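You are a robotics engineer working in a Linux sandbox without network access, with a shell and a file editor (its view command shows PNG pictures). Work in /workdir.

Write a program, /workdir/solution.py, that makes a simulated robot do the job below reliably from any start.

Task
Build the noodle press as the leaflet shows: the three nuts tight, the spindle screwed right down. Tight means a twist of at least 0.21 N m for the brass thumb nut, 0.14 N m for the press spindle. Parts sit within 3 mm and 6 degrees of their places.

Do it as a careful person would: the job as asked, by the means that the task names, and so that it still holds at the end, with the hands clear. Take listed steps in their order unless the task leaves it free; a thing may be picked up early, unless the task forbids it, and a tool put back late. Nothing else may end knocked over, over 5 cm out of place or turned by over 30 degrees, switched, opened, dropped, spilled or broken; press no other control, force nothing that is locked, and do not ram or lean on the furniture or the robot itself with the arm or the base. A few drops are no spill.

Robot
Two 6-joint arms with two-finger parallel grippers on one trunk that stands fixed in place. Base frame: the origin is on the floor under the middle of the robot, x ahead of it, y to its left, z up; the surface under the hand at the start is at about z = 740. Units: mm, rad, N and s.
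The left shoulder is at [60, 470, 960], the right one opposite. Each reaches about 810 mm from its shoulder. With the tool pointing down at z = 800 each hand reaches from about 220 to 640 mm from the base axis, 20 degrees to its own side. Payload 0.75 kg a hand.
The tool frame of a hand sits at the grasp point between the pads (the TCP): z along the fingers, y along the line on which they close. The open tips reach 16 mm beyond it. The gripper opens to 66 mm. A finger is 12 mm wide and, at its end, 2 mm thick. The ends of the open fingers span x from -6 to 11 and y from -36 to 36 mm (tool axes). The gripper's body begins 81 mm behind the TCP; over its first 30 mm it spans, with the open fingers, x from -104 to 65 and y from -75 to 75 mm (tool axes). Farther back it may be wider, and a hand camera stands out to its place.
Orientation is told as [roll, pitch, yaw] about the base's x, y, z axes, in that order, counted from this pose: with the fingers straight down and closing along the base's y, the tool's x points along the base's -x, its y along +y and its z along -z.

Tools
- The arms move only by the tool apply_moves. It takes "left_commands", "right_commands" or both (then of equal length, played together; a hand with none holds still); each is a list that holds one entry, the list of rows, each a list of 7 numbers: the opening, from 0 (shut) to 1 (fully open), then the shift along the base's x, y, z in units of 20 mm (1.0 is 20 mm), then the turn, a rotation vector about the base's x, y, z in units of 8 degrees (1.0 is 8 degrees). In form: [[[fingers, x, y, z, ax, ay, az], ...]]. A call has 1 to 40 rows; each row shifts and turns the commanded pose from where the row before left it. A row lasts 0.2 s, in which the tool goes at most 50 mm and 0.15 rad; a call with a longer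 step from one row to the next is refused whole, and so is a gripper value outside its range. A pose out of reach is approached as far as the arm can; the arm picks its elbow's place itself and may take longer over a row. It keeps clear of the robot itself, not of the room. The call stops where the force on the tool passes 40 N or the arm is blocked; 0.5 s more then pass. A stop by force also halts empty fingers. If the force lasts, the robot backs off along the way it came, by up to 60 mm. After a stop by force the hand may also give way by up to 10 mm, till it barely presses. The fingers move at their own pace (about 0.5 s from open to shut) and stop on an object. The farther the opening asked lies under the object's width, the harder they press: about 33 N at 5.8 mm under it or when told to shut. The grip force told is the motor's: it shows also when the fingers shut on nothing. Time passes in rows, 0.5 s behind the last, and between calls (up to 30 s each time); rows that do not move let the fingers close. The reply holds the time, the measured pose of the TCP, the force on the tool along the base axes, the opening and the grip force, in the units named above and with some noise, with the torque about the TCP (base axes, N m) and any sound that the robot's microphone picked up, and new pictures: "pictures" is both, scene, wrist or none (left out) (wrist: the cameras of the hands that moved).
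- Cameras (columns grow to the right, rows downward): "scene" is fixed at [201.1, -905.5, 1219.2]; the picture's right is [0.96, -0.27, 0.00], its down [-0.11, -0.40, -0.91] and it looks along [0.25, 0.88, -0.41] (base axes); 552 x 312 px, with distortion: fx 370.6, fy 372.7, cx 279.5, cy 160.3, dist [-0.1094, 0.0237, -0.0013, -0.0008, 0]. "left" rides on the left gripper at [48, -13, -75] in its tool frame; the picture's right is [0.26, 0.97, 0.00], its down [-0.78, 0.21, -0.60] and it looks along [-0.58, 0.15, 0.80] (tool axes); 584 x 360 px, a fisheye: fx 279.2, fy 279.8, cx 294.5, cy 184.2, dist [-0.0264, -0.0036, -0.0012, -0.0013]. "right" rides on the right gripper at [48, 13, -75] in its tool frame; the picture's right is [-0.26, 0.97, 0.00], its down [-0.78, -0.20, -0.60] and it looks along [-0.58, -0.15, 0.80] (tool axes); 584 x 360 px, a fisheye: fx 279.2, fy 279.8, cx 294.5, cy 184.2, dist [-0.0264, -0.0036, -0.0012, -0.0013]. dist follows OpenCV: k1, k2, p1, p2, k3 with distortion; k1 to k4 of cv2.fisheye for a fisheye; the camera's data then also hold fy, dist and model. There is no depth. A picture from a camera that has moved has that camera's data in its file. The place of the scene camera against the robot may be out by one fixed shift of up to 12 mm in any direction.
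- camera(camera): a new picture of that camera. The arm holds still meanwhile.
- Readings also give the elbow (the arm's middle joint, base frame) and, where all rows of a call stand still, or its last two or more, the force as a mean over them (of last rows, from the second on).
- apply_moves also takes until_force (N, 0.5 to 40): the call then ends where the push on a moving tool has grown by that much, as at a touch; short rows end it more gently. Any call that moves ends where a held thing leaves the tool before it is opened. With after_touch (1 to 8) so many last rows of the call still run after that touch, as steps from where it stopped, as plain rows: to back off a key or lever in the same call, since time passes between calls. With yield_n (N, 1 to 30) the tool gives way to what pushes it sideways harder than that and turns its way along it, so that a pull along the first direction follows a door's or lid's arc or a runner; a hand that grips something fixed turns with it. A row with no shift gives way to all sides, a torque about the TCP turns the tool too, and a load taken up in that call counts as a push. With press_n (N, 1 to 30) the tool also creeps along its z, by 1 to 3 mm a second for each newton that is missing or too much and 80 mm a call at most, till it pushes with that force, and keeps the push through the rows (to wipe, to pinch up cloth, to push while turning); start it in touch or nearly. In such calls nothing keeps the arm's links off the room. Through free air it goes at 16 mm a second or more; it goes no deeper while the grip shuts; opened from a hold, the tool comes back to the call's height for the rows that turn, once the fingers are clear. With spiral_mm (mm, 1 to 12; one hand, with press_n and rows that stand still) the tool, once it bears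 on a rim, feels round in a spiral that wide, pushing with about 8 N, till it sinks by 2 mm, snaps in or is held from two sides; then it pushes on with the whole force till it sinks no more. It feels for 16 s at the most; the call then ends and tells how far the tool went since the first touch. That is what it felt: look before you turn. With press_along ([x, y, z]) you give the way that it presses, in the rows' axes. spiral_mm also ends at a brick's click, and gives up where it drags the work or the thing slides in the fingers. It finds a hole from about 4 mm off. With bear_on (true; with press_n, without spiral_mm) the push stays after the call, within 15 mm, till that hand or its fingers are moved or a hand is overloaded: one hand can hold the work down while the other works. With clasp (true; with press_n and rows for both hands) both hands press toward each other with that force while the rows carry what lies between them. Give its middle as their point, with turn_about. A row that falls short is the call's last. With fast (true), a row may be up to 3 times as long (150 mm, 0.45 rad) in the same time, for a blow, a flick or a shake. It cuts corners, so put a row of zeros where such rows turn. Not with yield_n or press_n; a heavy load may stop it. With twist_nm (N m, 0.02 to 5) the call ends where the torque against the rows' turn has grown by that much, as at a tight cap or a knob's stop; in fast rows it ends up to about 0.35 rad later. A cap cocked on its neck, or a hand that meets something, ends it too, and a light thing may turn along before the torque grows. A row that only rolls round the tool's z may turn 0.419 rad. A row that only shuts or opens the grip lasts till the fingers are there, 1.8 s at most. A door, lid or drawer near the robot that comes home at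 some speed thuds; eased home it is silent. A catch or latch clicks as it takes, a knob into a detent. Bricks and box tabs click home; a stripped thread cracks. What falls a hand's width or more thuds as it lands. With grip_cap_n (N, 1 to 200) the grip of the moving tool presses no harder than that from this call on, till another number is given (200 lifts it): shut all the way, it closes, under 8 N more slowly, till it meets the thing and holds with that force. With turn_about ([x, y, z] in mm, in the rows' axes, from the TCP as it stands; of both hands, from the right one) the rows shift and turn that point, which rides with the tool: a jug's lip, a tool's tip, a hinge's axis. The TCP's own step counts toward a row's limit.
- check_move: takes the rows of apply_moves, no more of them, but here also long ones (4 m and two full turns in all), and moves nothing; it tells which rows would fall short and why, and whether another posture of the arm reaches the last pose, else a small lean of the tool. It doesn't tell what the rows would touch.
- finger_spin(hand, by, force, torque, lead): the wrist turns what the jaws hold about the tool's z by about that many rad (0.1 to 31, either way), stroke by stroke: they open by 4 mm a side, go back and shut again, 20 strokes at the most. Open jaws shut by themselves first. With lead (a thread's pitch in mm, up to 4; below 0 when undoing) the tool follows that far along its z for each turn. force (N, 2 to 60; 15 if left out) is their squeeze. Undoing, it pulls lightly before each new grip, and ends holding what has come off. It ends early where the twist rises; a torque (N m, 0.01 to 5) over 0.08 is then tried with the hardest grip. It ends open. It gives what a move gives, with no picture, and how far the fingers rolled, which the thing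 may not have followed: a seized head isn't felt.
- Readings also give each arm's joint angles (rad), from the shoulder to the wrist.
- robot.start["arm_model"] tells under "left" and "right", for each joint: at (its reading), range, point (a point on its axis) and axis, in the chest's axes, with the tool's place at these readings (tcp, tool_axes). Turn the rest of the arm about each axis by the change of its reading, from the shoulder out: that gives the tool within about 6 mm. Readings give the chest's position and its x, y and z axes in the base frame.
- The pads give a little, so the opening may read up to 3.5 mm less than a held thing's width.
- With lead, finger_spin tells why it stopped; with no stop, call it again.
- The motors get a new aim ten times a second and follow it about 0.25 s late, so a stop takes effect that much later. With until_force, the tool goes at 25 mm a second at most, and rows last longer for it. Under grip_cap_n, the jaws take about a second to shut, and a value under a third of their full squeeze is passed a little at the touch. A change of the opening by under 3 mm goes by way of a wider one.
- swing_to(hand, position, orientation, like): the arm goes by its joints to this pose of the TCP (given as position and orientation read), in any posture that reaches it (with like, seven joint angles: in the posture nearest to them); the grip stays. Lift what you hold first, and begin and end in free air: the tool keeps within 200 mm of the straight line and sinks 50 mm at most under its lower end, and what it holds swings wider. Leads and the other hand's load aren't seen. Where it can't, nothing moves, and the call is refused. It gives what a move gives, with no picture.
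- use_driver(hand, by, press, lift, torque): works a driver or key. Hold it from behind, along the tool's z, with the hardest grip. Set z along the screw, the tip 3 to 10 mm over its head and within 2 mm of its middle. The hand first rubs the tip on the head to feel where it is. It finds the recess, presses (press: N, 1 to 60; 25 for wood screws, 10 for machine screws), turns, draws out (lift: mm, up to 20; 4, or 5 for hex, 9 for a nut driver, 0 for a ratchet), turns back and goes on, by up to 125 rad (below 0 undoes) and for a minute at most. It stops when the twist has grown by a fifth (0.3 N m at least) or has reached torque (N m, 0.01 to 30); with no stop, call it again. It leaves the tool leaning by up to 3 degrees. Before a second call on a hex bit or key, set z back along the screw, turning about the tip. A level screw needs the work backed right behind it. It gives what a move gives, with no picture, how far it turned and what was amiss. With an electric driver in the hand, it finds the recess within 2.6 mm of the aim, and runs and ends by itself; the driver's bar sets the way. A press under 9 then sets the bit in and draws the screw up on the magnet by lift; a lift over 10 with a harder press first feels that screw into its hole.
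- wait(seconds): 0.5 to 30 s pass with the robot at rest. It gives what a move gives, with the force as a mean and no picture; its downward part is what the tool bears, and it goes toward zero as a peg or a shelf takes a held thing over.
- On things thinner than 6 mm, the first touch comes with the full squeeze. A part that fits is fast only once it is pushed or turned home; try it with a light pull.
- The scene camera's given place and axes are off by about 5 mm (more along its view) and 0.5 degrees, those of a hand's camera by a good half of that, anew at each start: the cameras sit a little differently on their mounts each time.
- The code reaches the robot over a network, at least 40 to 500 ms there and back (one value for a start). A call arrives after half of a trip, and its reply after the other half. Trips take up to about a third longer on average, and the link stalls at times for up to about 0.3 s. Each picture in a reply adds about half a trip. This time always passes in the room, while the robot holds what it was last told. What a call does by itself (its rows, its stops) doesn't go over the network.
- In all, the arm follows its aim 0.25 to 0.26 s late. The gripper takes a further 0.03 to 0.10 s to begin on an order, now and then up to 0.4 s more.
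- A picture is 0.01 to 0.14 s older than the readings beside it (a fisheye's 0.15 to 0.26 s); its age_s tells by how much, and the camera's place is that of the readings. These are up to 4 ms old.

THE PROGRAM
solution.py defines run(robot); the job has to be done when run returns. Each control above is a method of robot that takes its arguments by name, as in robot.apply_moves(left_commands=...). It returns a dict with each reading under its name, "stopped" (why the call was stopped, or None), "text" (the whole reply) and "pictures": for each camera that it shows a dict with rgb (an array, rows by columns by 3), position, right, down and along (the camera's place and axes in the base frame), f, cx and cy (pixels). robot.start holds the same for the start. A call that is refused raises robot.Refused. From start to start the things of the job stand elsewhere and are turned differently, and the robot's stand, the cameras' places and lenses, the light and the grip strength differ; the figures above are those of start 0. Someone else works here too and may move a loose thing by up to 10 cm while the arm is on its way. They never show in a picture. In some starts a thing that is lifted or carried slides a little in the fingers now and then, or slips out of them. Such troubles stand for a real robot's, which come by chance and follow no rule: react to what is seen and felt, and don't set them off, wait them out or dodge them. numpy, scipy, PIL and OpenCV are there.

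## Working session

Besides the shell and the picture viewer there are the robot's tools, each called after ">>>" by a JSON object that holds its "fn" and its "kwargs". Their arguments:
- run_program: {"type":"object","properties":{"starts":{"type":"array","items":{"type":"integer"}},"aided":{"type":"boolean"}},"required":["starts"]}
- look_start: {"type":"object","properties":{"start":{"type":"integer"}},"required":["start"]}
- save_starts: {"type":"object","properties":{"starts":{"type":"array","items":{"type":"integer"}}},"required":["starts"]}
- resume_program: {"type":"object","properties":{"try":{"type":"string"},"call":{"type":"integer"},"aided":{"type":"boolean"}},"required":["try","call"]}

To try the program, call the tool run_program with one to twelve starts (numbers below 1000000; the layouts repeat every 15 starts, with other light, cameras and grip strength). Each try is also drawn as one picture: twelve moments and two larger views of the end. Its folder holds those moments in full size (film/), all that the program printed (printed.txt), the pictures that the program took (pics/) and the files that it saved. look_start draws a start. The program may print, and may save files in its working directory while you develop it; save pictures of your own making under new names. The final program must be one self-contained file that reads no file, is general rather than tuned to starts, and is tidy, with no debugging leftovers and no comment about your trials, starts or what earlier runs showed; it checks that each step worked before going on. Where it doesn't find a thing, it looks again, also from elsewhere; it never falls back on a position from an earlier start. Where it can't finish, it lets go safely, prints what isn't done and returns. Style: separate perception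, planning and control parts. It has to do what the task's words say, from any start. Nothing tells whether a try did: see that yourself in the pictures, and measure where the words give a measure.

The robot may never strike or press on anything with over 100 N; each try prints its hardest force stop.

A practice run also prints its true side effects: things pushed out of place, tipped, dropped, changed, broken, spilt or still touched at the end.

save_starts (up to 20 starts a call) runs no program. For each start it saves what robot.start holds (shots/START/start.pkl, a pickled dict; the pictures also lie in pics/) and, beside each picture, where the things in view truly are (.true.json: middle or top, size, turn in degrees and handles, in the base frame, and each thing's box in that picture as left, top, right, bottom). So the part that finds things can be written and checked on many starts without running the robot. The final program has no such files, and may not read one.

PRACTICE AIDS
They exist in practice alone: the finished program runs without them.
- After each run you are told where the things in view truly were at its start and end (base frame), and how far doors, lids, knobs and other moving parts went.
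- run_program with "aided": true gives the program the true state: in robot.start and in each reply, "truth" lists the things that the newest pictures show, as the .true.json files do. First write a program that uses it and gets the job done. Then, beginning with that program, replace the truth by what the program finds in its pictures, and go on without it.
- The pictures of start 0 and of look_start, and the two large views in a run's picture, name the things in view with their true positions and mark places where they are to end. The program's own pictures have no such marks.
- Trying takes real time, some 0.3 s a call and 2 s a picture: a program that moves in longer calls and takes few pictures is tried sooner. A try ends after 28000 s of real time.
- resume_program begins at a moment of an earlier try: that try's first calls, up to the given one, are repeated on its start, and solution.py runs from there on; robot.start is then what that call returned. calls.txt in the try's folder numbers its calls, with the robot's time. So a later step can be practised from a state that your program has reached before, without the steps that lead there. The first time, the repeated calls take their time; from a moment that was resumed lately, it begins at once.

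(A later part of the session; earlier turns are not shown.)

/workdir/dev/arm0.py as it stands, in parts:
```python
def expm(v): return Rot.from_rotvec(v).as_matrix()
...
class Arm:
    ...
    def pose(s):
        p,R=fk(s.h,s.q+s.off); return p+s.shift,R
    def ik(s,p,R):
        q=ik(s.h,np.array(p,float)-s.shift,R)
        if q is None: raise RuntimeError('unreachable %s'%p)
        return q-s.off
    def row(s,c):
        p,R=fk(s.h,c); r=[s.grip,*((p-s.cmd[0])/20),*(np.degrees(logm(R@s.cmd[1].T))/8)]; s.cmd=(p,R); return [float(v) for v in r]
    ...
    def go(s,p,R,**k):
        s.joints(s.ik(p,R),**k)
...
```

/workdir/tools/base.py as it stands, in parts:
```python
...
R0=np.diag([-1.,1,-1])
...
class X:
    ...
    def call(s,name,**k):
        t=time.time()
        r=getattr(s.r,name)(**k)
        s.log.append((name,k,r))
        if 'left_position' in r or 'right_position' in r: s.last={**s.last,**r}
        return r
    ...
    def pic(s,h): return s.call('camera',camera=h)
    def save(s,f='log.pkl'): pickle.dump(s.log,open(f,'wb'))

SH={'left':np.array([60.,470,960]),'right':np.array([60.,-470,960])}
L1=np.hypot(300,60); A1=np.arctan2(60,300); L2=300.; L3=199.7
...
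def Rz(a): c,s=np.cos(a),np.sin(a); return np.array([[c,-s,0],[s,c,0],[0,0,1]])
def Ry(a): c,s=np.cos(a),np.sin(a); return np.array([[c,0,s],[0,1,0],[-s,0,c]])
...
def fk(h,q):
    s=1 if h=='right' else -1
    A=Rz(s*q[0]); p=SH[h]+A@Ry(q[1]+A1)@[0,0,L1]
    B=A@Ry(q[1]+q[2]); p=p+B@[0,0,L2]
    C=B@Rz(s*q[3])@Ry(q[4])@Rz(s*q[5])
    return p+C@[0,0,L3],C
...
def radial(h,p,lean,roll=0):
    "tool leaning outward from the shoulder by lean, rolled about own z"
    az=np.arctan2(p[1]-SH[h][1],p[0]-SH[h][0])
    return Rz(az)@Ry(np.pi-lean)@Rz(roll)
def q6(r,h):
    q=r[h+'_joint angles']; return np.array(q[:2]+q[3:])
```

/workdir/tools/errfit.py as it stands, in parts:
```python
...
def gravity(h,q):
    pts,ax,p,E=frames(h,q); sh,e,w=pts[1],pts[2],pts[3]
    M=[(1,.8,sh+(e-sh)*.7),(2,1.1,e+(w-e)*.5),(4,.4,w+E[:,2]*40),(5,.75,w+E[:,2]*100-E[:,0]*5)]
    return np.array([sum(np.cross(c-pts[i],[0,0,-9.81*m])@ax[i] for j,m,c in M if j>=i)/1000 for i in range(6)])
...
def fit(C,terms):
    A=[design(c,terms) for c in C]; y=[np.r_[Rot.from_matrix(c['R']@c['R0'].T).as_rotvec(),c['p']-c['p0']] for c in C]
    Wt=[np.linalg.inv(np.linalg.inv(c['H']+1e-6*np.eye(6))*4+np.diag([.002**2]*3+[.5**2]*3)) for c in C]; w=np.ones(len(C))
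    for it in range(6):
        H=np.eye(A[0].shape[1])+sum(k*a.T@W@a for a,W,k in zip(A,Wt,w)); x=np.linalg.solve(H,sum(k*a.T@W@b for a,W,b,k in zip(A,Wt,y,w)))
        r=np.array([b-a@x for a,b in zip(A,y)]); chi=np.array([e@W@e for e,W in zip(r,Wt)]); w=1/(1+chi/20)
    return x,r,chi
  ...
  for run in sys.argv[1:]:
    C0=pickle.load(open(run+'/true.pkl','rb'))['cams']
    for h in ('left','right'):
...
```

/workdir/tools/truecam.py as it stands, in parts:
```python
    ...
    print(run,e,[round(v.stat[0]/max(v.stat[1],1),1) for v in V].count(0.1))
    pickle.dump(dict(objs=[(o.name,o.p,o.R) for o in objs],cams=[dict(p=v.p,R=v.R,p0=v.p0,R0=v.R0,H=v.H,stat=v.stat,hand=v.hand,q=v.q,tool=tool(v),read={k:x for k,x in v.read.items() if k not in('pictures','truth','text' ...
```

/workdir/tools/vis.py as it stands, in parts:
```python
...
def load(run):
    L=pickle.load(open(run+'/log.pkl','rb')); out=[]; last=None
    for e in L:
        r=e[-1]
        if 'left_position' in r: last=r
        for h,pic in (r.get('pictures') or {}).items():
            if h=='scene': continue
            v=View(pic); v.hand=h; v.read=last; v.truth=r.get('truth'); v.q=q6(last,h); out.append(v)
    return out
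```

>>> {"fn": "run_program", "kwargs": {"starts": [2,3]}}

```text
start 2: the program ran to its end; ended at 192 s after 106 calls; force stops 0; side effects: none; picture: runs/007_start2/film.png
truly, at the start (base frame, mm): iron press foot middle [415.0, -50.0, 814.0], turned -90.0 degrees; catch dish middle [274.0, -429.0, 761.0], turned -62.0 degrees; long steel sleeve middle [288.0, 184.0, 780.0], turned 116.0 degrees; short black sleeve middle [470.0, 375.0, 762.0], turned 133.0 degrees; long steel sleeve middle [388.0, 200.0, 780.0], turned -79.0 degrees; short black sleeve middle [343.0, 114.0, 772.0], turned -61.0 degrees; long steel sleeve middle [274.0, 356.0, 780.0], turned -56.0 degrees; short black sleeve middle [391.0, 322.0, 772.0], turned 36.0 degrees; red cup holder middle [487.0, 262.0, 754.0], turned -90.0 degrees; brass noodle cup middle [255.0, -245.0, 775.0], turned 28.0 degrees; piston middle [382.0, 389.0, 771.0], turned -134.0 degrees; blue bridge middle [461.0, -364.0, 762.0], turned 17.0 degrees; brass thumb nut middle [562.0, 145.0, 757.0], turned -25.0 degrees; brass thumb nut middle [482.0, 128.0, 757.0], turned -5.0 degrees; brass thumb nut middle [416.0, 152.0, 757.0], turned 3.0 degrees; press spindle middle [504.0, -213.0, 782.0], turned 30.0 degrees
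truly, at the end (base frame, mm): iron press foot middle [415.0, -50.0, 814.0], turned -90.0 degrees; catch dish middle [274.0, -429.0, 761.0], turned -62.0 degrees; long steel sleeve middle [288.0, 184.0, 780.0], turned 116.0 degrees; short black sleeve middle [470.0, 375.0, 762.0], turned 133.0 degrees; long steel sleeve middle [388.0, 200.0, 780.0], turned -79.0 degrees; short black sleeve middle [343.0, 114.0, 772.0], turned -61.0 degrees; long steel sleeve middle [274.0, 356.0, 780.0], turned -56.0 degrees; short black sleeve middle [391.0, 322.0, 772.0], turned 36.0 degrees; red cup holder middle [487.0, 262.0, 754.0], turned -90.0 degrees; brass noodle cup middle [255.0, -245.0, 775.0], turned 28.0 degrees; piston middle [382.0, 389.0, 771.0], turned -134.0 degrees; blue bridge middle [461.0, -364.0, 762.0], turned 17.0 degrees; brass thumb nut middle [562.0, 145.0, 757.0], turned -25.0 degrees; brass thumb nut middle [482.0, 128.0, 757.0], turned -5.0 degrees; brass thumb nut middle [416.0, 152.0, 757.0], turned 3.0 degrees; press spindle middle [504.0, -213.0, 782.0], turned 30.0 degrees
left f [ 4.9 10.4  8.3  1.6  3.4  9.1] bias [ -8.4   3.8  -8.2  17.8  13.9 -12.8]
left f [ 4.3 10.1  9.1  4.2  3.1  4.4] bias [ -6.1   5.1  -9.1  14.6  12.4 -10.7]
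  4.6/ 9  1.4/ 8  1.0/ 7  0.7/ 8 | down [-3.1 -0.4 -1.3] | small [ 0.8 -1.1  0.6] [  5.  -6.   8.   8.   5. -11.]
  7.5/18  3.7/12  5.8/20  4.1/16 | down [-1.8 -0.8  0.8] | small [1.5 0.9 0.2] [-10.   4.  12.  39.  -3. -43.]
  0.8/18  2.0/ 8  1.5/12  3.3/14 | down [-1.1  2.2 -1.7] | small [ 0.3 -1.6  2.2] [-1. -0.  8. -1. -0.  3.]
  1.9/10  2.9/ 5  2.5/ 7  2.1/ 4 | down [-0.7  1.3  1.2] | small [ 2.3 -0.1  2.5] [  4.   3.  -6. -11.   8.   8.]
  7.8/21  4.2/ 6  1.8/15  1.2/ 9 | down [-0.9  1.1  4.5] | small [ 0.  -1.6  1.4] [ -6.   9.   7.  24.  -4. -20.]
  1.0/12  0.8/ 3  1.4/ 6  2.0/10 | down [-3.1  0.2 -1.8] | small [-0.   0.  -0.4] [ -6.   3.   8.  38.   3. -42.]
  1.5/23  1.1/ 6  1.0/ 6  2.2/10 | down [-0.3  0.1 -0.2] | small [-0.6 -2.2 -0.7] [-10.   5.  -5.  88.  27. -96.]
  4.8/67  1.2/ 6  0.7/ 6  1.8/11 | down [-0.6  2.9  0.1] | small [1.1 0.5 0.8] [  7.   2.   5. -40.   4.  41.]
right f [2.7 8.1 7.3 2.1 1.7 4.3] bias [-11.5   2.9 -12.   19.2  19.4 -15.5]
right f [ 5.8 10.4  8.7  0.5  2.9  5.8] bias [-10.6   1.1 -10.3  19.4  19.2 -14.2]
  3.8/18  2.7/ 7  1.9/ 6  1.6/ 5 | down [-0.9 -2.8 -0.7] | small [-0.9  1.4  1.2] [ 2. -3.  6. -5.  4.  7.]
  3.8/10  3.9/ 5  1.1/ 4  1.5/ 4 | down [-1.2  0.4  2.7] | small [ 0.6 -1.7  0.1] [ -6.  -3.  20.  25. -12. -22.]
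  1.7/34  4.4/13  2.6/ 8  2.9/11 | down [-2.1 -0.8 -5.6] | small [ 0.6 -0.2  6.8] [ -8.  36. -44.  27.  52.  -8.]
  5.0/11  0.6/ 5  1.6/ 4  1.8/ 5 | down [-2.  -0.3  1.1] | small [ 0.9 -0.6  0.2] [-13.   8. -19.  29.  41. -22.]
  3.7/22  0.5/ 1  0.2/ 2  0.5/ 2 | down [-3.   0.6  0.1] | small [1.2 0.9 1. ] [-11.   2.  -5.  73.  21. -74.]
  9.4/96  2.8/ 8  2.9/ 6  2.7/16 | down [-0.1  0.6 -0.8] | small [ 0.8 -2.6  1. ] [-7. 10.  2. 17.  3. -4.]
  3.7/16  3.4/ 6  2.1/ 5  1.6/ 2 | down [-0.9 -1.6 -0.4] | small [-0.1  0.6  0.9] [-2. -7. 10.  4. -0.  1.]
  1.1/ 7  1.3/ 6  2.2/12  2.4/11 | down [-0.2 -1.6 -0.3] | small [ 0.7 -0.9 -0.5] [ 1. -9. 12. -3. -2.  3.]

start 3: the program ran to its end; ended at 190 s after 106 calls; force stops 0; side effects: none; picture: runs/007_start3/film.png
truly, at the start (base frame, mm): iron press foot middle [475.0, -14.0, 814.0], turned -91.0 degrees; catch dish middle [362.0, -403.0, 761.0], turned 125.0 degrees; long steel sleeve middle [302.0, 426.0, 770.0], turned -12.0 degrees; short black sleeve middle [370.0, 293.0, 772.0], turned -96.0 degrees; long steel sleeve middle [418.0, 417.0, 770.0], turned 69.0 degrees; short black sleeve middle [295.0, 289.0, 772.0], turned -47.0 degrees; long steel sleeve middle [597.0, 114.0, 770.0], turned -84.0 degrees; short black sleeve middle [615.0, 75.0, 762.0], turned -100.0 degrees; red cup holder middle [539.0, 269.0, 754.0], turned 178.0 degrees; brass noodle cup middle [407.0, -175.0, 775.0], turned 34.0 degrees; piston middle [307.0, 368.0, 781.0], turned 177.0 degrees; blue bridge middle [606.0, -391.0, 762.0], turned -103.0 degrees; brass thumb nut middle [580.0, 167.0, 757.0], turned -90.0 degrees; brass thumb nut middle [521.0, 130.0, 757.0], turned 26.0 degrees; brass thumb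 nut middle [450.0, 167.0, 757.0], turned -90.0 degrees; press spindle middle [540.0, -172.0, 782.0], turned -90.0 degrees
truly, at the end (base frame, mm): iron press foot middle [475.0, -14.0, 814.0], turned -91.0 degrees; catch dish middle [362.0, -403.0, 761.0], turned 125.0 degrees; long steel sleeve middle [302.0, 426.0, 770.0], turned -12.0 degrees; short black sleeve middle [370.0, 293.0, 772.0], turned -96.0 degrees; long steel sleeve middle [418.0, 417.0, 770.0], turned 69.0 degrees; short black sleeve middle [295.0, 289.0, 772.0], turned -47.0 degrees; long steel sleeve middle [597.0, 114.0, 770.0], turned -84.0 degrees; short black sleeve middle [615.0, 75.0, 762.0], turned -100.0 degrees; red cup holder middle [539.0, 269.0, 754.0], turned 178.0 degrees; brass noodle cup middle [407.0, -175.0, 775.0], turned 34.0 degrees; piston middle [307.0, 368.0, 781.0], turned 177.0 degrees; blue bridge middle [606.0, -391.0, 762.0], turned -103.0 degrees; brass thumb nut middle [580.0, 167.0, 757.0], turned -90.0 degrees; brass thumb nut middle [521.0, 130.0, 757.0], turned 26.0 degrees; brass thumb nut middle [450.0, 167.0, 757.0], turned -90.0 degrees; press spindle middle [540.0, -172.0, 782.0], turned -90.0 degrees
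left f [ 5.2 10.6 11.2  2.6  5.4  3.8] bias [ -8.4  -0.2   1.9  13.7   3.2 -10.6]
left f [ 5.2 12.3 10.   3.9  3.9  4.5] bias [ -8.8   0.1   0.7  14.9   6.6 -10.8]
  3.3/12  2.6/10  2.1/ 9  1.5/ 3 | down [-0.4 -0.1 -1.2] | small [ 0.5 -0.6  3.1] [ -1. -10.  12.  10.   1. -14.]
  7.6/20  2.1/ 2  2.5/ 7  2.4/12 | down [-1.9  1.6 -0.6] | small [-0.3 -1.9  0.9] [ -7.   4.  10.  44.   5. -40.]
  2.6/27  2.3/11  1.3/ 9  1.5/ 5 | down [-0.3  1.1 -1.5] | small [-0.  -1.9  4.1] [ 2. -2. 11. -0. -0.  3.]
  1.5/10  2.1/10  2.2/11  2.4/ 6 | down [-0.5  0.7 -0.7] | small [ 1.  -0.5  3.2] [  7.   2.   1. -11.   8.  10.]
  8.4/19  2.1/ 7  5.8/ 7  1.2/10 | down [-2.2 -1.8  2.1] | small [1.2 2.1 1. ] [ -1.   6.  15.  10.   0. -11.]
  3.4/13  1.6/10  2.5/11  3.1/11 | down [0.5 0.  1.3] | small [-1.  -0.9 -0.3] [ -5.   1.  18.  31.  -5. -29.]
  3.1/23  2.4/ 4  1.3/ 2  1.1/ 3 | down [-0.1 -1.8  1.8] | small [-0.3  0.2 -0.2] [ -9.   2.   1.  65.  28. -72.]
  3.3/50  1.1/ 5  1.6/ 8  1.7/ 4 | down [-0.7  1.  -1.4] | small [ 0.6 -0.   1.5] [  8.   4.   7. -40.   7.  39.]
right f [ 4.6 13.1 14.9  4.6  7.9  8.6] bias [-11.7   1.1  -3.   19.7  15.3 -15.5]
right f [5.7 8.8 8.6 1.1 0.8 9.5] bias [-11.9   0.2  -0.4  17.5  13.4 -16.6]
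  2.5/17  2.5/ 5  1.1/ 4  0.8/ 4 | down [ 0.6 -0.2  0.2] | small [-2.   0.6 -3. ] [ 0. -3. 19.  2. -6. -6.]
  2.5/ 9  4.5/12  1.2/11  1.2/ 7 | down [-0.5 -0.6  6.8] | small [ 0.2  0.1 -1.2] [ -6.  -3.  24.  27. -10. -33.]
  3.0/33  7.0/17  1.0/ 4  0.8/11 | down [-1.6 -2.  -3.8] | small [0.1 0.2 0.5] [ -7.  35. -22.  17.  34.  -5.]
  5.8/15  1.8/ 9  2.9/13  1.8/11 | down [-0.3 -1.   2.2] | small [ 0.7  0.1 -0.2] [ -9.   9. -11.  17.  34.  -8.]
  1.6/20  0.6/ 7  0.8/13  0.5/ 9 | down [-2.4 -0.9 -0.7] | small [-0.3  2.6  1.2] [-10.   1.   1.  66.  23. -68.]
 10.1/91  1.4/11  1.7/11  1.1/ 8 | down [ 0.4  0.1 -0.4] | small [ 0.5 -1.4 -0.5] [-11.  15.   7.  21.   4. -17.]
  4.8/17  1.6/ 9  2.1/10  1.0/ 9 | down [ 0.5 -0.   1.5] | small [-0.5  0.7 -1.9] [ -5.  -4.  18.   8.  -8. -10.]
  1.7/13  0.4/14  1.0/11  0.7/12 | down [-1.8 -1.   1. ] | small [ 1.2 -0.1 -0.7] [-2. -6. 12.  2. -2. -6.]
```

```bash
cd /workdir; cat > /tmp/e6.py <<'E'
def run(robot):
    x=X(robot); rng=np.random.default_rng(1); A={h:Arm(x,h) for h in SH}; Q={}
    for h,a in A.items():
        a.cmd=(a.cmd[0],R0.copy())
        sg=1 if h=='left' else -1
        p=np.array([520,sg*200,960.]); Q[h]=ik(h,p,radial(h,p,0)); a.go(p,radial(h,p,0))
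    f=np.array([5.5,10,-9.5,4,-3.5,6])*1e-3
    pats={'A':[3,-2.6,2.2,-1.9,1.6,-1.3,1,-.7,.4,0,0],'B':[1.6,1.6,-1.35,-1.35,1.1,1.1,-.85,-.85,.6,.6,0,0],'C':[-2,-2,-2,-1,0,.5,1,1,1],'D':[2,-2,1.5,-1.5,1,-1,0,0]}
    for k,pat in pats.items():
        out={h:[] for h in A}
        for i in range(6):
            d=rng.choice([-1,1],6)*0.025
            x.call('apply_moves',**{h+'_commands':[[a.row(Q[h]+c) for c in [d,d,d*.5,0*d,0*d]+[f*m for m in pat]]] for h,a in A.items()})
            for h,a in A.items(): out[h].append(np.r_[x.pose(h)[0]-fk(h,Q[h])[0],(a.q-Q[h])*1e3])
        for h in A: print(k,h[0],'mean',np.mean(out[h],0).round(1),'sd',np.std(out[h],0).round(2))
    x.save()
E
cat tools/base.py dev/arm0.py /tmp/e6.py > solution.py
```

```text
(no output)
```

>>> {"fn": "run_program", "kwargs": {"starts": [2], "aided": true}}

```text
start 2: the program ran to its end; ended at 93 s after 26 calls; force stops 0; side effects: none; picture: runs/008_start2/film.png
truly, at the start (base frame, mm): iron press foot middle [415.0, -50.0, 814.0], turned -90.0 degrees; catch dish middle [274.0, -429.0, 761.0], turned -62.0 degrees; long steel sleeve middle [288.0, 184.0, 780.0], turned 116.0 degrees; short black sleeve middle [470.0, 375.0, 762.0], turned 133.0 degrees; long steel sleeve middle [388.0, 200.0, 780.0], turned -79.0 degrees; short black sleeve middle [343.0, 114.0, 772.0], turned -61.0 degrees; long steel sleeve middle [274.0, 356.0, 780.0], turned -56.0 degrees; short black sleeve middle [391.0, 322.0, 772.0], turned 36.0 degrees; red cup holder middle [487.0, 262.0, 754.0], turned -90.0 degrees; brass noodle cup middle [255.0, -245.0, 775.0], turned 28.0 degrees; piston middle [382.0, 389.0, 771.0], turned -134.0 degrees; blue bridge middle [461.0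, -364.0, 762.0], turned 17.0 degrees; brass thumb nut middle [562.0, 145.0, 757.0], turned -25.0 degrees; brass thumb nut middle [482.0, 128.0, 757.0], turned -5.0 degrees; brass thumb nut middle [416.0, 152.0, 757.0], turned 3.0 degrees; press spindle middle [504.0, -213.0, 782.0], turned 30.0 degrees
truly, at the end (base frame, mm): iron press foot middle [415.0, -50.0, 814.0], turned -90.0 degrees; catch dish middle [274.0, -429.0, 761.0], turned -62.0 degrees; long steel sleeve middle [288.0, 184.0, 780.0], turned 116.0 degrees; short black sleeve middle [470.0, 375.0, 762.0], turned 133.0 degrees; long steel sleeve middle [388.0, 200.0, 780.0], turned -79.0 degrees; short black sleeve middle [343.0, 114.0, 772.0], turned -61.0 degrees; long steel sleeve middle [274.0, 356.0, 780.0], turned -56.0 degrees; short black sleeve middle [391.0, 322.0, 772.0], turned 36.0 degrees; red cup holder middle [487.0, 262.0, 754.0], turned -90.0 degrees; brass noodle cup middle [255.0, -245.0, 775.0], turned 28.0 degrees; piston middle [382.0, 389.0, 771.0], turned -134.0 degrees; blue bridge middle [461.0, -364.0, 762.0], turned 17.0 degrees; brass thumb nut middle [562.0, 145.0, 757.0], turned -25.0 degrees; brass thumb nut middle [482.0, 128.0, 757.0], turned -5.0 degrees; brass thumb nut middle [416.0, 152.0, 757.0], turned 3.0 degrees; press spindle middle [504.0, -213.0, 782.0], turned 30.0 degrees
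A l mean [ -0.9  -1.5  -8.7   2.7  37.9 -38.7   1.6  37.   -2.3] sd [0.42 0.53 0.9  0.85 1.95 4.11 0.77 3.48 1.64]
A r mean [ -0.9   0.4  -4.4   0.2  29.1 -37.    3.3  38.6  -7.2] sd [0.19 0.41 2.03 0.69 1.85 5.14 0.8  5.24 1.21]
B l mean [  0.1  -1.2  -7.3   1.7  36.1 -40.    0.1  34.7  -1. ] sd [0.53 0.3  1.17 0.97 1.25 3.65 1.06 2.51 2.56]
B r mean [ -0.4   0.1  -5.2   0.1  28.9 -34.1   1.2  33.9  -6. ] sd [0.31 0.49 1.64 0.67 2.03 3.57 1.78 3.72 1.4 ]
C l mean [  1.2  -2.7  -3.9   2.7  34.4 -48.4   1.3  34.4   1.3] sd [0.67 0.5  0.4  1.03 2.31 3.63 2.17 3.61 1.99]
C r mean [  0.1   2.   -2.3   3.1  29.1 -44.2   0.1  36.8  -6.3] sd [0.47 0.23 0.32 0.52 3.19 5.24 1.42 4.67 2.51]
D l mean [ -0.6  -2.   -8.    4.7  38.2 -41.4  -2.3  36.8   1.2] sd [0.19 0.2  1.46 0.6  3.04 2.54 1.31 2.67 1.22]
D r mean [ -1.    0.7  -6.1   1.9  31.2 -35.    0.6  35.6  -4.6] sd [0.35 0.53 2.03 0.55 4.62 2.78 1.49 2.51 1.66]
```

```bash
cd /workdir; cat > /tmp/f1.py <<'E'
exec(open('/workdir/tools/errfit.py').read().split("if __name__")[0])
def logm(R): return Rot.from_matrix(R).as_rotvec()
for run in ['007_start2','007_start3','005_start2','005_start3','005_start7','005_start8','005_start13']:
  L=pickle.load(open('runs/'+run+'/log.pkl','rb'))
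  for h in SH:
    p=np.array(L[0][1][h+'_position']); R=R0.copy(); rec=[]
    for e in L[1:]:
        if e[0]!='apply_moves' or h+'_commands' not in e[1]: continue
        path=[]
        for r in e[1][h+'_commands'][0]:
            path.append((p,R)); p=p+np.array(r[1:4])*20; R=expm(np.radians(np.array(r[4:])*8))@R
        rec.append((p,R,q6(e[2],h),path))
    def res(x,show=False):
        out=[]
        for p,R,q,path in rec:
            c=ik(h,p+x[:3],R)
            if c is None or c[4]<.3 or c[2]<.45: continue
            s=np.zeros(6)
            for pp,RR in path[-6:]+[(p,R)]:
                cc=ik(h,pp+x[:3],RR)
                if cc is None: continue
                if 'prev' in dir() and prev is not None: s=np.clip(s+(cc-prev)/.008,-1,1)
                prev=cc
            prev=None
            g=gravity(h,q); m=np.r_[0,g[1]*x[3]+g[2]*x[13],g[2]*x[4],g[3]*x[5],g[4]*x[6],0]*1e-3-s*x[7:13]*1e-3
            out.append((q-c-m)*1e3)
        return np.array(out)
    n=len(res(np.r_[0,0,8,np.zeros(11)]))
    def f(x):
        r=res(x).ravel(); o=np.zeros(6*len(rec)); o[:len(r)]=r; return np.r_[o,x[13]*100]
    r=least_squares(f,np.r_[0,0,8,np.ones(11)],loss='soft_l1',f_scale=3,max_nfev=15)
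    print(run,h[0],n,'p0',r.x[:3].round(1),'sag',r.x[3:7].round(1),'f',r.x[7:13].round(1),'res',res(r.x).std(0).round(1),'o0',L[0][1][h+'_orientation'])
E
python /tmp/f1.py
```

```text
007_start2 l 53 p0 [ 1.6 -0.9  9.5] sag [  1.9   2.5 -63.1  -1.2] f [ 5.8 10.7  7.3  2.   1.4  5.2] res [2.8 5.4 3.2 4.9 3.5 6.3] o0 [0.014, 0.016, -0.001]
007_start2 r 53 p0 [ 1.4 -0.8 10.4] sag [1.8 2.  1.  1.1] f [2.3 2.9 2.9 1.1 1.3 1.9] res [3.4 8.5 6.9 2.7 4.7 5. ] o0 [-0.017, 0.014, 0.009]
007_start3 l 53 p0 [0.5 0.1 8.6] sag [2.2 2.4 1.1 2. ] f [ 4.4 12.1  7.4  1.6  1.   3.2] res [2.3 4.5 3.5 4.6 3.9 4.6] o0 [0.014, 0.016, -0.002]
007_start3 r 53 p0 [-0.4 -1.6  8.7] sag [2.1 1.3 1.1 1.6] f [4.6 8.9 7.5 2.3 2.5 4.7] res [2.7 6.3 6.3 2.7 4.3 3.7] o0 [-0.019, 0.01, 0.004]
005_start2 l 23 p0 [ 0.5 -1.2  7. ] sag [1.9 0.8 0.9 1.1] f [2.9 3.7 3.  1.3 1.  2.9] res [4.4 7.3 6.4 3.7 4.8 5.9] o0 [0.014, 0.016, -0.001]
005_start2 r 23 p0 [ 1.  -0.3  9.6] sag [1.7 0.9 1.  1. ] f [1.4 1.7 1.8 1.1 1.  1.3] res [3.8 8.5 6.3 3.  2.9 6.3] o0 [-0.017, 0.014, 0.009]
005_start3 l 23 p0 [0.6 0.9 6.2] sag [1.7 1.7 1.  1. ] f [1.8 2.2 1.8 0.9 1.1 2.2] res [4.4 7.7 9.1 1.8 6.2 6.5] o0 [0.014, 0.016, -0.002]
005_start3 r 23 p0 [ 0.5 -1.4  8. ] sag [ 1.8  2.1 -4.9 -3. ] f [3.2 9.9 9.3 2.  2.9 7.6] res [3.6 4.6 6.  2.8 3.3 4. ] o0 [-0.019, 0.01, 0.004]
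005_start7 l 23 p0 [1.1 2.  8.1] sag [1.5 1.4 1.  1.1] f [1.4 1.7 1.8 1.2 0.9 1.5] res [4.9 9.4 8.3 3.5 6.4 6.7] o0 [0.017, 0.012, -0.004]
005_start7 r 23 p0 [ 0.4 -0.8  8.7] sag [1.3 1.8 1.  1. ] f [1.6 1.9 1.7 1.3 0.8 1.4] res [4.8 8.9 6.5 2.  4.4 5.6] o0 [-0.016, 0.012, 0.004]
005_start8 l 23 p0 [ 0.2 -0.4  9.5] sag [ 3.   0.3 11.6 12.7] f [ 3.5 11.7  6.4  0.7  1.9  7.2] res [ 3.   6.7 10.5  2.4  7.3  4.1] o0 [0.018, 0.014, -0.003]
005_start8 r 23 p0 [0.8 0.7 7.6] sag [1.7 1.1 1.  1. ] f [1.4 1.8 1.7 1.  1.  1.4] res [ 3.9 10.6  9.5  2.2  5.2  5.2] o0 [-0.014, 0.016, 0.002]
005_start13 l 23 p0 [ 0.4 -0.7  8.8] sag [2.  0.8 1.  1.1] f [1.5 1.9 1.7 1.1 1.  1.8] res [ 4.2 10.1 12.7  3.7  7.2  6.1] o0 [0.018, 0.012, -0.004]
005_start13 r 23 p0 [ 0.6 -2.3  9.8] sag [ 2.9  0.5  7.4 11.5] f [ 1.8 10.7  9.1  3.5  2.   6.3] res [3.5 4.4 4.6 3.9 4.4 4.9] o0 [-0.018, 0.014, 0.005]
```

```bash
cd /workdir; cat > /tmp/f2.py <<'E'
exec(open('/workdir/tools/errfit.py').read().split("if __name__")[0])
out={}
for n in (2,3,7,8,13,19):
    run=f'runs/005_start{n}'; C0=pickle.load(open(run+'/true.pkl','rb'))['cams']; L=pickle.load(open(run+'/log.pkl','rb'))
    d={'n':n,'key':L[0][1]['left_position']+L[0][1]['pictures']['left']['position']+[L[0][1]['pictures']['left']['f']]}
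    for h in SH:
        C=[c for c in C0 if c['hand']==h]; C=[c for c in C if c['stat'][0]>200 and c['stat'][0]>0.4*c['stat'][1]]
        x,r,chi=fit(C,['off','mount','tcp'])
        d[h]=dict(off=(x[:6]*.03).round(4).tolist(),rot=(x[6:9]*.005).round(4).tolist(),mount=(x[9:12]*2).round(1).tolist(),shift=(x[12:15]*5).round(1).tolist())
        print(n,h,len(C),np.degrees(x[:6]*.03).round(1),d[h]['mount'],d[h]['shift'],np.median(chi).round(1))
    out[n]=d
open('dev/cal.py','w').write('CAL='+repr(out)+'\n'); print([d['key'] for d in out.values()])
E
python /tmp/f2.py
```

```text
2 left 19 [-0.6 -0.2  0.3  2.   0.6  0.2] [-1.8, -1.1, 0.6] [4.4, 2.0, -0.1] 0.9
2 right 20 [ 0.6  0.   0.1 -1.9 -1.7  1.7] [-0.2, 2.3, 2.8] [-6.0, 0.7, -0.0] 4.9
3 left 23 [ 0.9 -0.1 -0.  -2.7  0.9  0. ] [0.1, 2.2, 1.0] [2.0, -2.4, -1.6] 1.6
3 right 16 [-1.2  0.  -0.4  3.3 -0.7 -2.1] [1.0, -0.6, -0.1] [-4.5, -2.5, 1.7] 4.4
7 left 18 [-0.9  0.4 -0.1  3.1  0.3 -6. ] [-0.6, 0.1, 2.2] [2.4, 2.8, 3.8] 1.3
7 right 11 [-0.4  0.2 -0.2  0.8  2.4 -2. ] [-1.2, 2.0, 2.7] [5.7, -0.4, -1.0] 2.7
8 left 21 [-0.8 -0.3 -0.   2.4 -0.  -3.1] [1.5, 2.6, -3.0] [-1.8, 2.7, -0.4] 1.0
8 right 15 [-0.7 -0.1 -0.1  2.2  2.4 -0.9] [-2.8, 3.3, 1.1] [8.1, -3.0, -1.4] 1.7
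13 left 20 [ 2.   0.1 -0.5 -5.4 -2.6 -1.3] [3.1, -1.7, -5.2] [-12.3, -2.8, -1.0] 1.2
13 right 3 [-0.6  0.3 -0.4  1.8  0.3  0. ] [1.2, 1.4, -0.5] [-0.4, -0.7, 3.8] 2.5
19 left 23 [ 0.4  0.2 -0.2 -1.6 -1.3  0.7] [3.5, 1.5, -1.4] [-6.9, -0.1, 1.3] 1.4
19 right 12 [-1.2 -0.5 -0.2  4.2  3.4 -0.7] [-1.2, -0.1, 0.5] [12.4, -4.7, -3.3] 3.2
[array([ 984.5,  628. , 2313.7]), array([ 954.5,  689.8, 2471.3]), array([ 774.2,  465.3, 2488.2]), array([ 880.4,  550.6, 2402.5]), array([ 902.8,  491.8, 2308.6]), array([ 962.8,  774.7, 2510.3])]
```

```bash
cd /workdir; sed -i "s/'key':L\[0\]\[1\]\['left_position'\]+.*}/'key':float(L[0][1]['pictures']['left']['f'])}/" /tmp/f2.py; python /tmp/f2.py | tail -1
cat > dev/arm1.py <<'E'
def expm(v): return Rot.from_rotvec(v).as_matrix()
def logm(R): return Rot.from_matrix(R).as_rotvec()
A_=np.array
def jac(h,q):
    s=1 if h=='right' else -1
    A=Rz(s*q[0]); e=SH[h]+A@Ry(q[1]+A1)@[0,0,L1]; B=A@Ry(q[1]+q[2]); w=e+B@[0,0,L2]; C=B@Rz(s*q[3]); E=C@Ry(q[4])@Rz(s*q[5])
    p=w+E[:,2]*L3
    return np.array([np.r_[np.cross(a,p-o),a] for o,a in zip([SH[h],SH[h],e,w,w,w],[s*np.eye(3)[2],A[:,1],A[:,1],s*B[:,2],C[:,1],s*E[:,2]])]).T
def sag(q):
    u=np.sin(q[1]+A1); f=np.sin(q[1]+q[2]); t=np.sin(q[1]+q[2])*np.cos(q[4])+np.cos(q[1]+q[2])*np.sin(q[4])*np.cos(q[3])
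    el=5.0*f+0.9*t
    return np.array([0,8.4*u+el,el,0,0,0])*2e-3
FR=np.array([5,10,8.5,2.5,2.5,5.5])*1e-3
class Arm:
    def __init__(s,x,h,cal=None):
        s.x=x; s.h=h; s.off=np.zeros(6); s.shift=np.zeros(3); s.grip=1.
        if cal: s.off=np.array(cal['off']); s.shift=np.array(cal['shift'])
        s.rebase(); s.cmd=(s.cmd[0],R0.copy())
    @property
    def q(s):
        q=q6(s.x.last,s.h); p,R=s.x.pose(s.h); p0,Ra=fk(s.h,q); W=np.array([1/.2]*3+[1/.001]*3)
        J=jac(s.h,q)*W[:,None]; e=np.r_[p-p0,logm(R@Ra.T)]*W
        return q+np.linalg.solve(J.T@J+np.eye(6)/.002**2,J.T@e)
    def true(s,q):
        p,R=fk(s.h,q+s.off); return p+s.shift,R
    def pose(s): return s.true(s.q)
    def ik(s,p,R):
        q=ik(s.h,np.array(p,float)-s.shift,R)
        if q is None: raise RuntimeError('unreachable %s'%p)
        return q-s.off
    def rebase(s): s.goal=s.q; s.cmd=fk(s.h,s.goal-sag(s.goal)); s.trim=np.zeros(6)
    def row(s,q):
        p,R=fk(s.h,q-sag(q)); p=p+s.trim[:3]; R=expm(s.trim[3:])@R
        r=[s.grip,*((p-s.cmd[0])/20),*(np.degrees(logm(R@s.cmd[1].T))/8)]; s.cmd=(p,R); return [float(v) for v in r]
    def send(s,rows,**k): return s.x.call('apply_moves',**{s.h+'_commands':[rows]},**k)
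    def follow(s,qs,hold=0,dither=False,**k):
        rows=[]
        for q in qs:
            rows.append(s.row(q+FR*np.clip((q-s.goal)/0.002,-1,1))); s.goal=q
        if dither: rows+=[s.row(s.goal+FR*[1,1,-1,1,-1,1]*m) for m in (2,-2,1.5,-1.5,1,-1,0)]
        rows+=[[s.grip,0,0,0,0,0,0]]*hold
        for i in range(0,len(rows),40):
            r=s.send(rows[i:i+40],**k)
            if r['stopped']: s.rebase(); return r
        return r
    def steps(s,n):
        t=np.arange(1,n+1)/n; return t if n<3 else 0.4*t+0.6*(1-np.cos(np.pi*t))/2
    def joints(s,q1,step=30,**k):
        q0=s.goal; P=[fk(s.h,q0+(q1-q0)*t) for t in np.linspace(0,1,9)]
        n=max(max(np.linalg.norm(a[0]-b[0])/step,np.linalg.norm(logm(a[1]@b[1].T))/0.085) for a,b in zip(P,P[1:]))*8
        return s.follow([q0+(q1-q0)*t for t in s.steps(int(n)+1)],**k)
    def line(s,p,R=None,step=20,**k):
        p0,Ra=s.true(s.goal); R=Ra if R is None else R; w=logm(R@Ra.T); p=np.array(p,float)
        n=int(max(np.linalg.norm(p-p0)/step,np.linalg.norm(w)/0.08))+1
        return s.follow([s.ik(p0+(p-p0)*t,expm(w*t)@Ra) for t in s.steps(n)],**k)
    def by(s,d,**k): return s.line(s.true(s.goal)[0]+d,**k)
    def err(s):
        p0,Ra=s.pose(); p,R=s.true(s.goal); return np.r_[p0-p,logm(Ra@R.T)]
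    def settle(s,tol=0.6,n=3,first=True):
        o=''
        for i in range(n):
            if i or first: s.follow([],dither=True,hold=1)
            e=s.err(); o+=f' {e[:3].round(1)}{np.linalg.norm(e[3:])*1e3:.0f}'
            if np.linalg.norm(e[:2])<tol and abs(e[2])<2.5 and np.linalg.norm(e[3:])<0.008: break
            if i<n-1: s.trim=s.trim-e*[1,1,.7,.8,.8,.8]
        print('  settle',o)
    def go(s,p,R,**k): return s.joints(s.ik(p,R),**k)
    def hand(s,g,n=1,**k):
        s.grip=g; return s.send([[g,0,0,0,0,0,0]]*n,**k)
    def show(s,tag=''):
        l=s.x.last; h=s.h; p,R=s.pose()
        print(tag,h[0],l['time_s'],p.round(1),'e',s.err()[:3].round(1),'F',l.get(h+'_contact_force'),'T',l[h+'_wrist_torque'],'w',l[h+'_gripper_width'],l[h+'_grasp_force'],l.get('stopped') or '')
    def text(s):
        print('   |',' | '.join(t for t in s.x.last['text'].split('\n') if not t.startswith(('left_','right_','chest','time_s','left joints','right joints'))))
np.set_printoptions(suppress=True,linewidth=200)
def setup(robot):
    x=X(robot); f=robot.start['pictures']['left']['f']; cal=min(CAL.values(),key=lambda d:abs(d['key']-f))
    T={}
    for t in robot.start['truth']: T.setdefault(t['name'].split()[-1] if 'sleeve' not in t['name'] else t['name'].split()[0],[]).append(t)
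    return x,cal['n'],Arm(x,'left',cal['left']),Arm(x,'right',cal['right']),T
def rods(t):
    return [A_([t['centre'][0],t['centre'][1],889.])+Rz(np.radians(t['yaw']+a))@[70.5,0,0] for a in (90,210,330)]
def lookat(p,target,up):
    z=A_(target,float)-p; z/=np.linalg.norm(z); x=A_(up,float)-z*(z@up); x/=np.linalg.norm(x); return np.array([x,np.cross(z,x),z]).T
def tell(x,cam,*names):
    r=x.pic(cam)
    for t in r['truth']:
        if any(n in t['name'] for n in names): print('    truth',t['name'],t['centre'],t['yaw'],t['tilt'])
E
cat > /tmp/e7.py <<'E'
def run(robot):
    x,n,l,r,T=setup(robot); print('start',n)
    try: globals()['t%d'%n](x,l,r,T)
    finally: x.save()
def park(a):
    p=[250,430*(1 if a.h=='left' else -1),1050]; a.go(p,radial(a.h,p,0))
def t7(x,l,r,T):
    p=A_([400,-60,1050.])
    pl=A_([330,170,1010.]); l.go(pl,radial('left',pl,0.75))
    for lean,roll in ((0,0),(0,1.0),(0,-1.0),(0,2.0),(0,-2.0),(0.9,0),(0.9,1.5),(0.9,-1.5)):
        r.go(p,radial('right',p,lean,roll),hold=2); x.pic('left')
        if roll==0: x.pic('scene')
def t3(x,l,r,T):
    park(l); rod=rods(T['foot'][0])[2]; p=rod+[0,0,-55]; R=radial('right',p,0.7)
    r.go(p-R[:,2]*60,R); r.settle(); x.pic('right'); r.line(p); r.hand(0); r.show('grip')
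    for i in range(6):
        r.by([-15,0,0],step=8,hold=2); r.show('pull')
    tell(x,'scene','foot'); r.hand(1); r.rebase(); r.by(-R[:,2]*70); tell(x,'right','foot')
def pick(a,p,R,w=0.6):
    a.grip=w; a.go(p+[0,0,70],R); a.settle(n=2); x=a.x; x.pic(a.h); a.line(p); a.show('at'); a.hand(0); a.show('grip'); x.pic(a.h); a.line([p[0],p[1],960]); a.show('lift')
def t2(x,l,r,T):
    park(r); RD=rods(T['foot'][0])
    for t,rod,lean,off in zip(sorted(T['long'],key=lambda t:t['centre'][1]),[RD[1],RD[0],RD[2]],(0.1,0.7,0.9),([0,0,0],[1.5,0,0],[0,3,0])):
        p=A_(t['centre'])+[0,0,30-6]; R=radial('left',p,lean); pick(l,p,R)
        g=rod+[0,0,54]+off; R=radial('left',g,lean); l.go(g+[0,0,22],R); l.settle(); tell(x,'left','long')
        l.by([0,0,-45],step=5,until_force=8); l.show('ins'); l.text(); tell(x,'left','long')
        if l.pose()[0][2]>g[2]-8:
            l.send([[0,0,0,0,0,0,0]]*2,press_n=6,spiral_mm=5,press_along=[0,0,-1]); l.rebase(); l.show('spiral'); l.text(); tell(x,'left','long')
        p=l.pose()[0]; l.line([p[0],p[1],752+54+4],step=12,until_force=15); l.show('down'); l.text(); tell(x,'left','long')
        l.hand(0.6); l.line([p[0],p[1],960]); tell(x,'left','long','foot')
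def t8(x,l,r,T):
    park(r); RD=rods(T['foot'][0]); t=min(T['nut'],key=lambda t:t['centre'][0])
    p=A_(t['centre'])+[0,0,12]; pick(l,p,radial('left',p,0),0.8)
    g=RD[1]+[0,0,19.5]; l.go(g+[0,0,15],radial('left',g,0)); l.settle(); tell(x,'left','nut')
    l.by([0,0,-25],step=4,until_force=5); l.show('ins'); l.text(); tell(x,'left','nut')
    for i in range(3):
        x.call('finger_spin',hand='left',by=12,force=15,torque=0.3,lead=1.25); l.rebase(); l.show('spin'); l.text(); tell(x,'left','nut')
    l.grip=1; l.by([0,0,50]); tell(x,'left','nut','foot')
E
cat tools/base.py dev/cal.py dev/arm1.py /tmp/e7.py > solution.py
```

```text
[279.2, 279.2, 279.2, 279.2, 279.2, 279.2]
```

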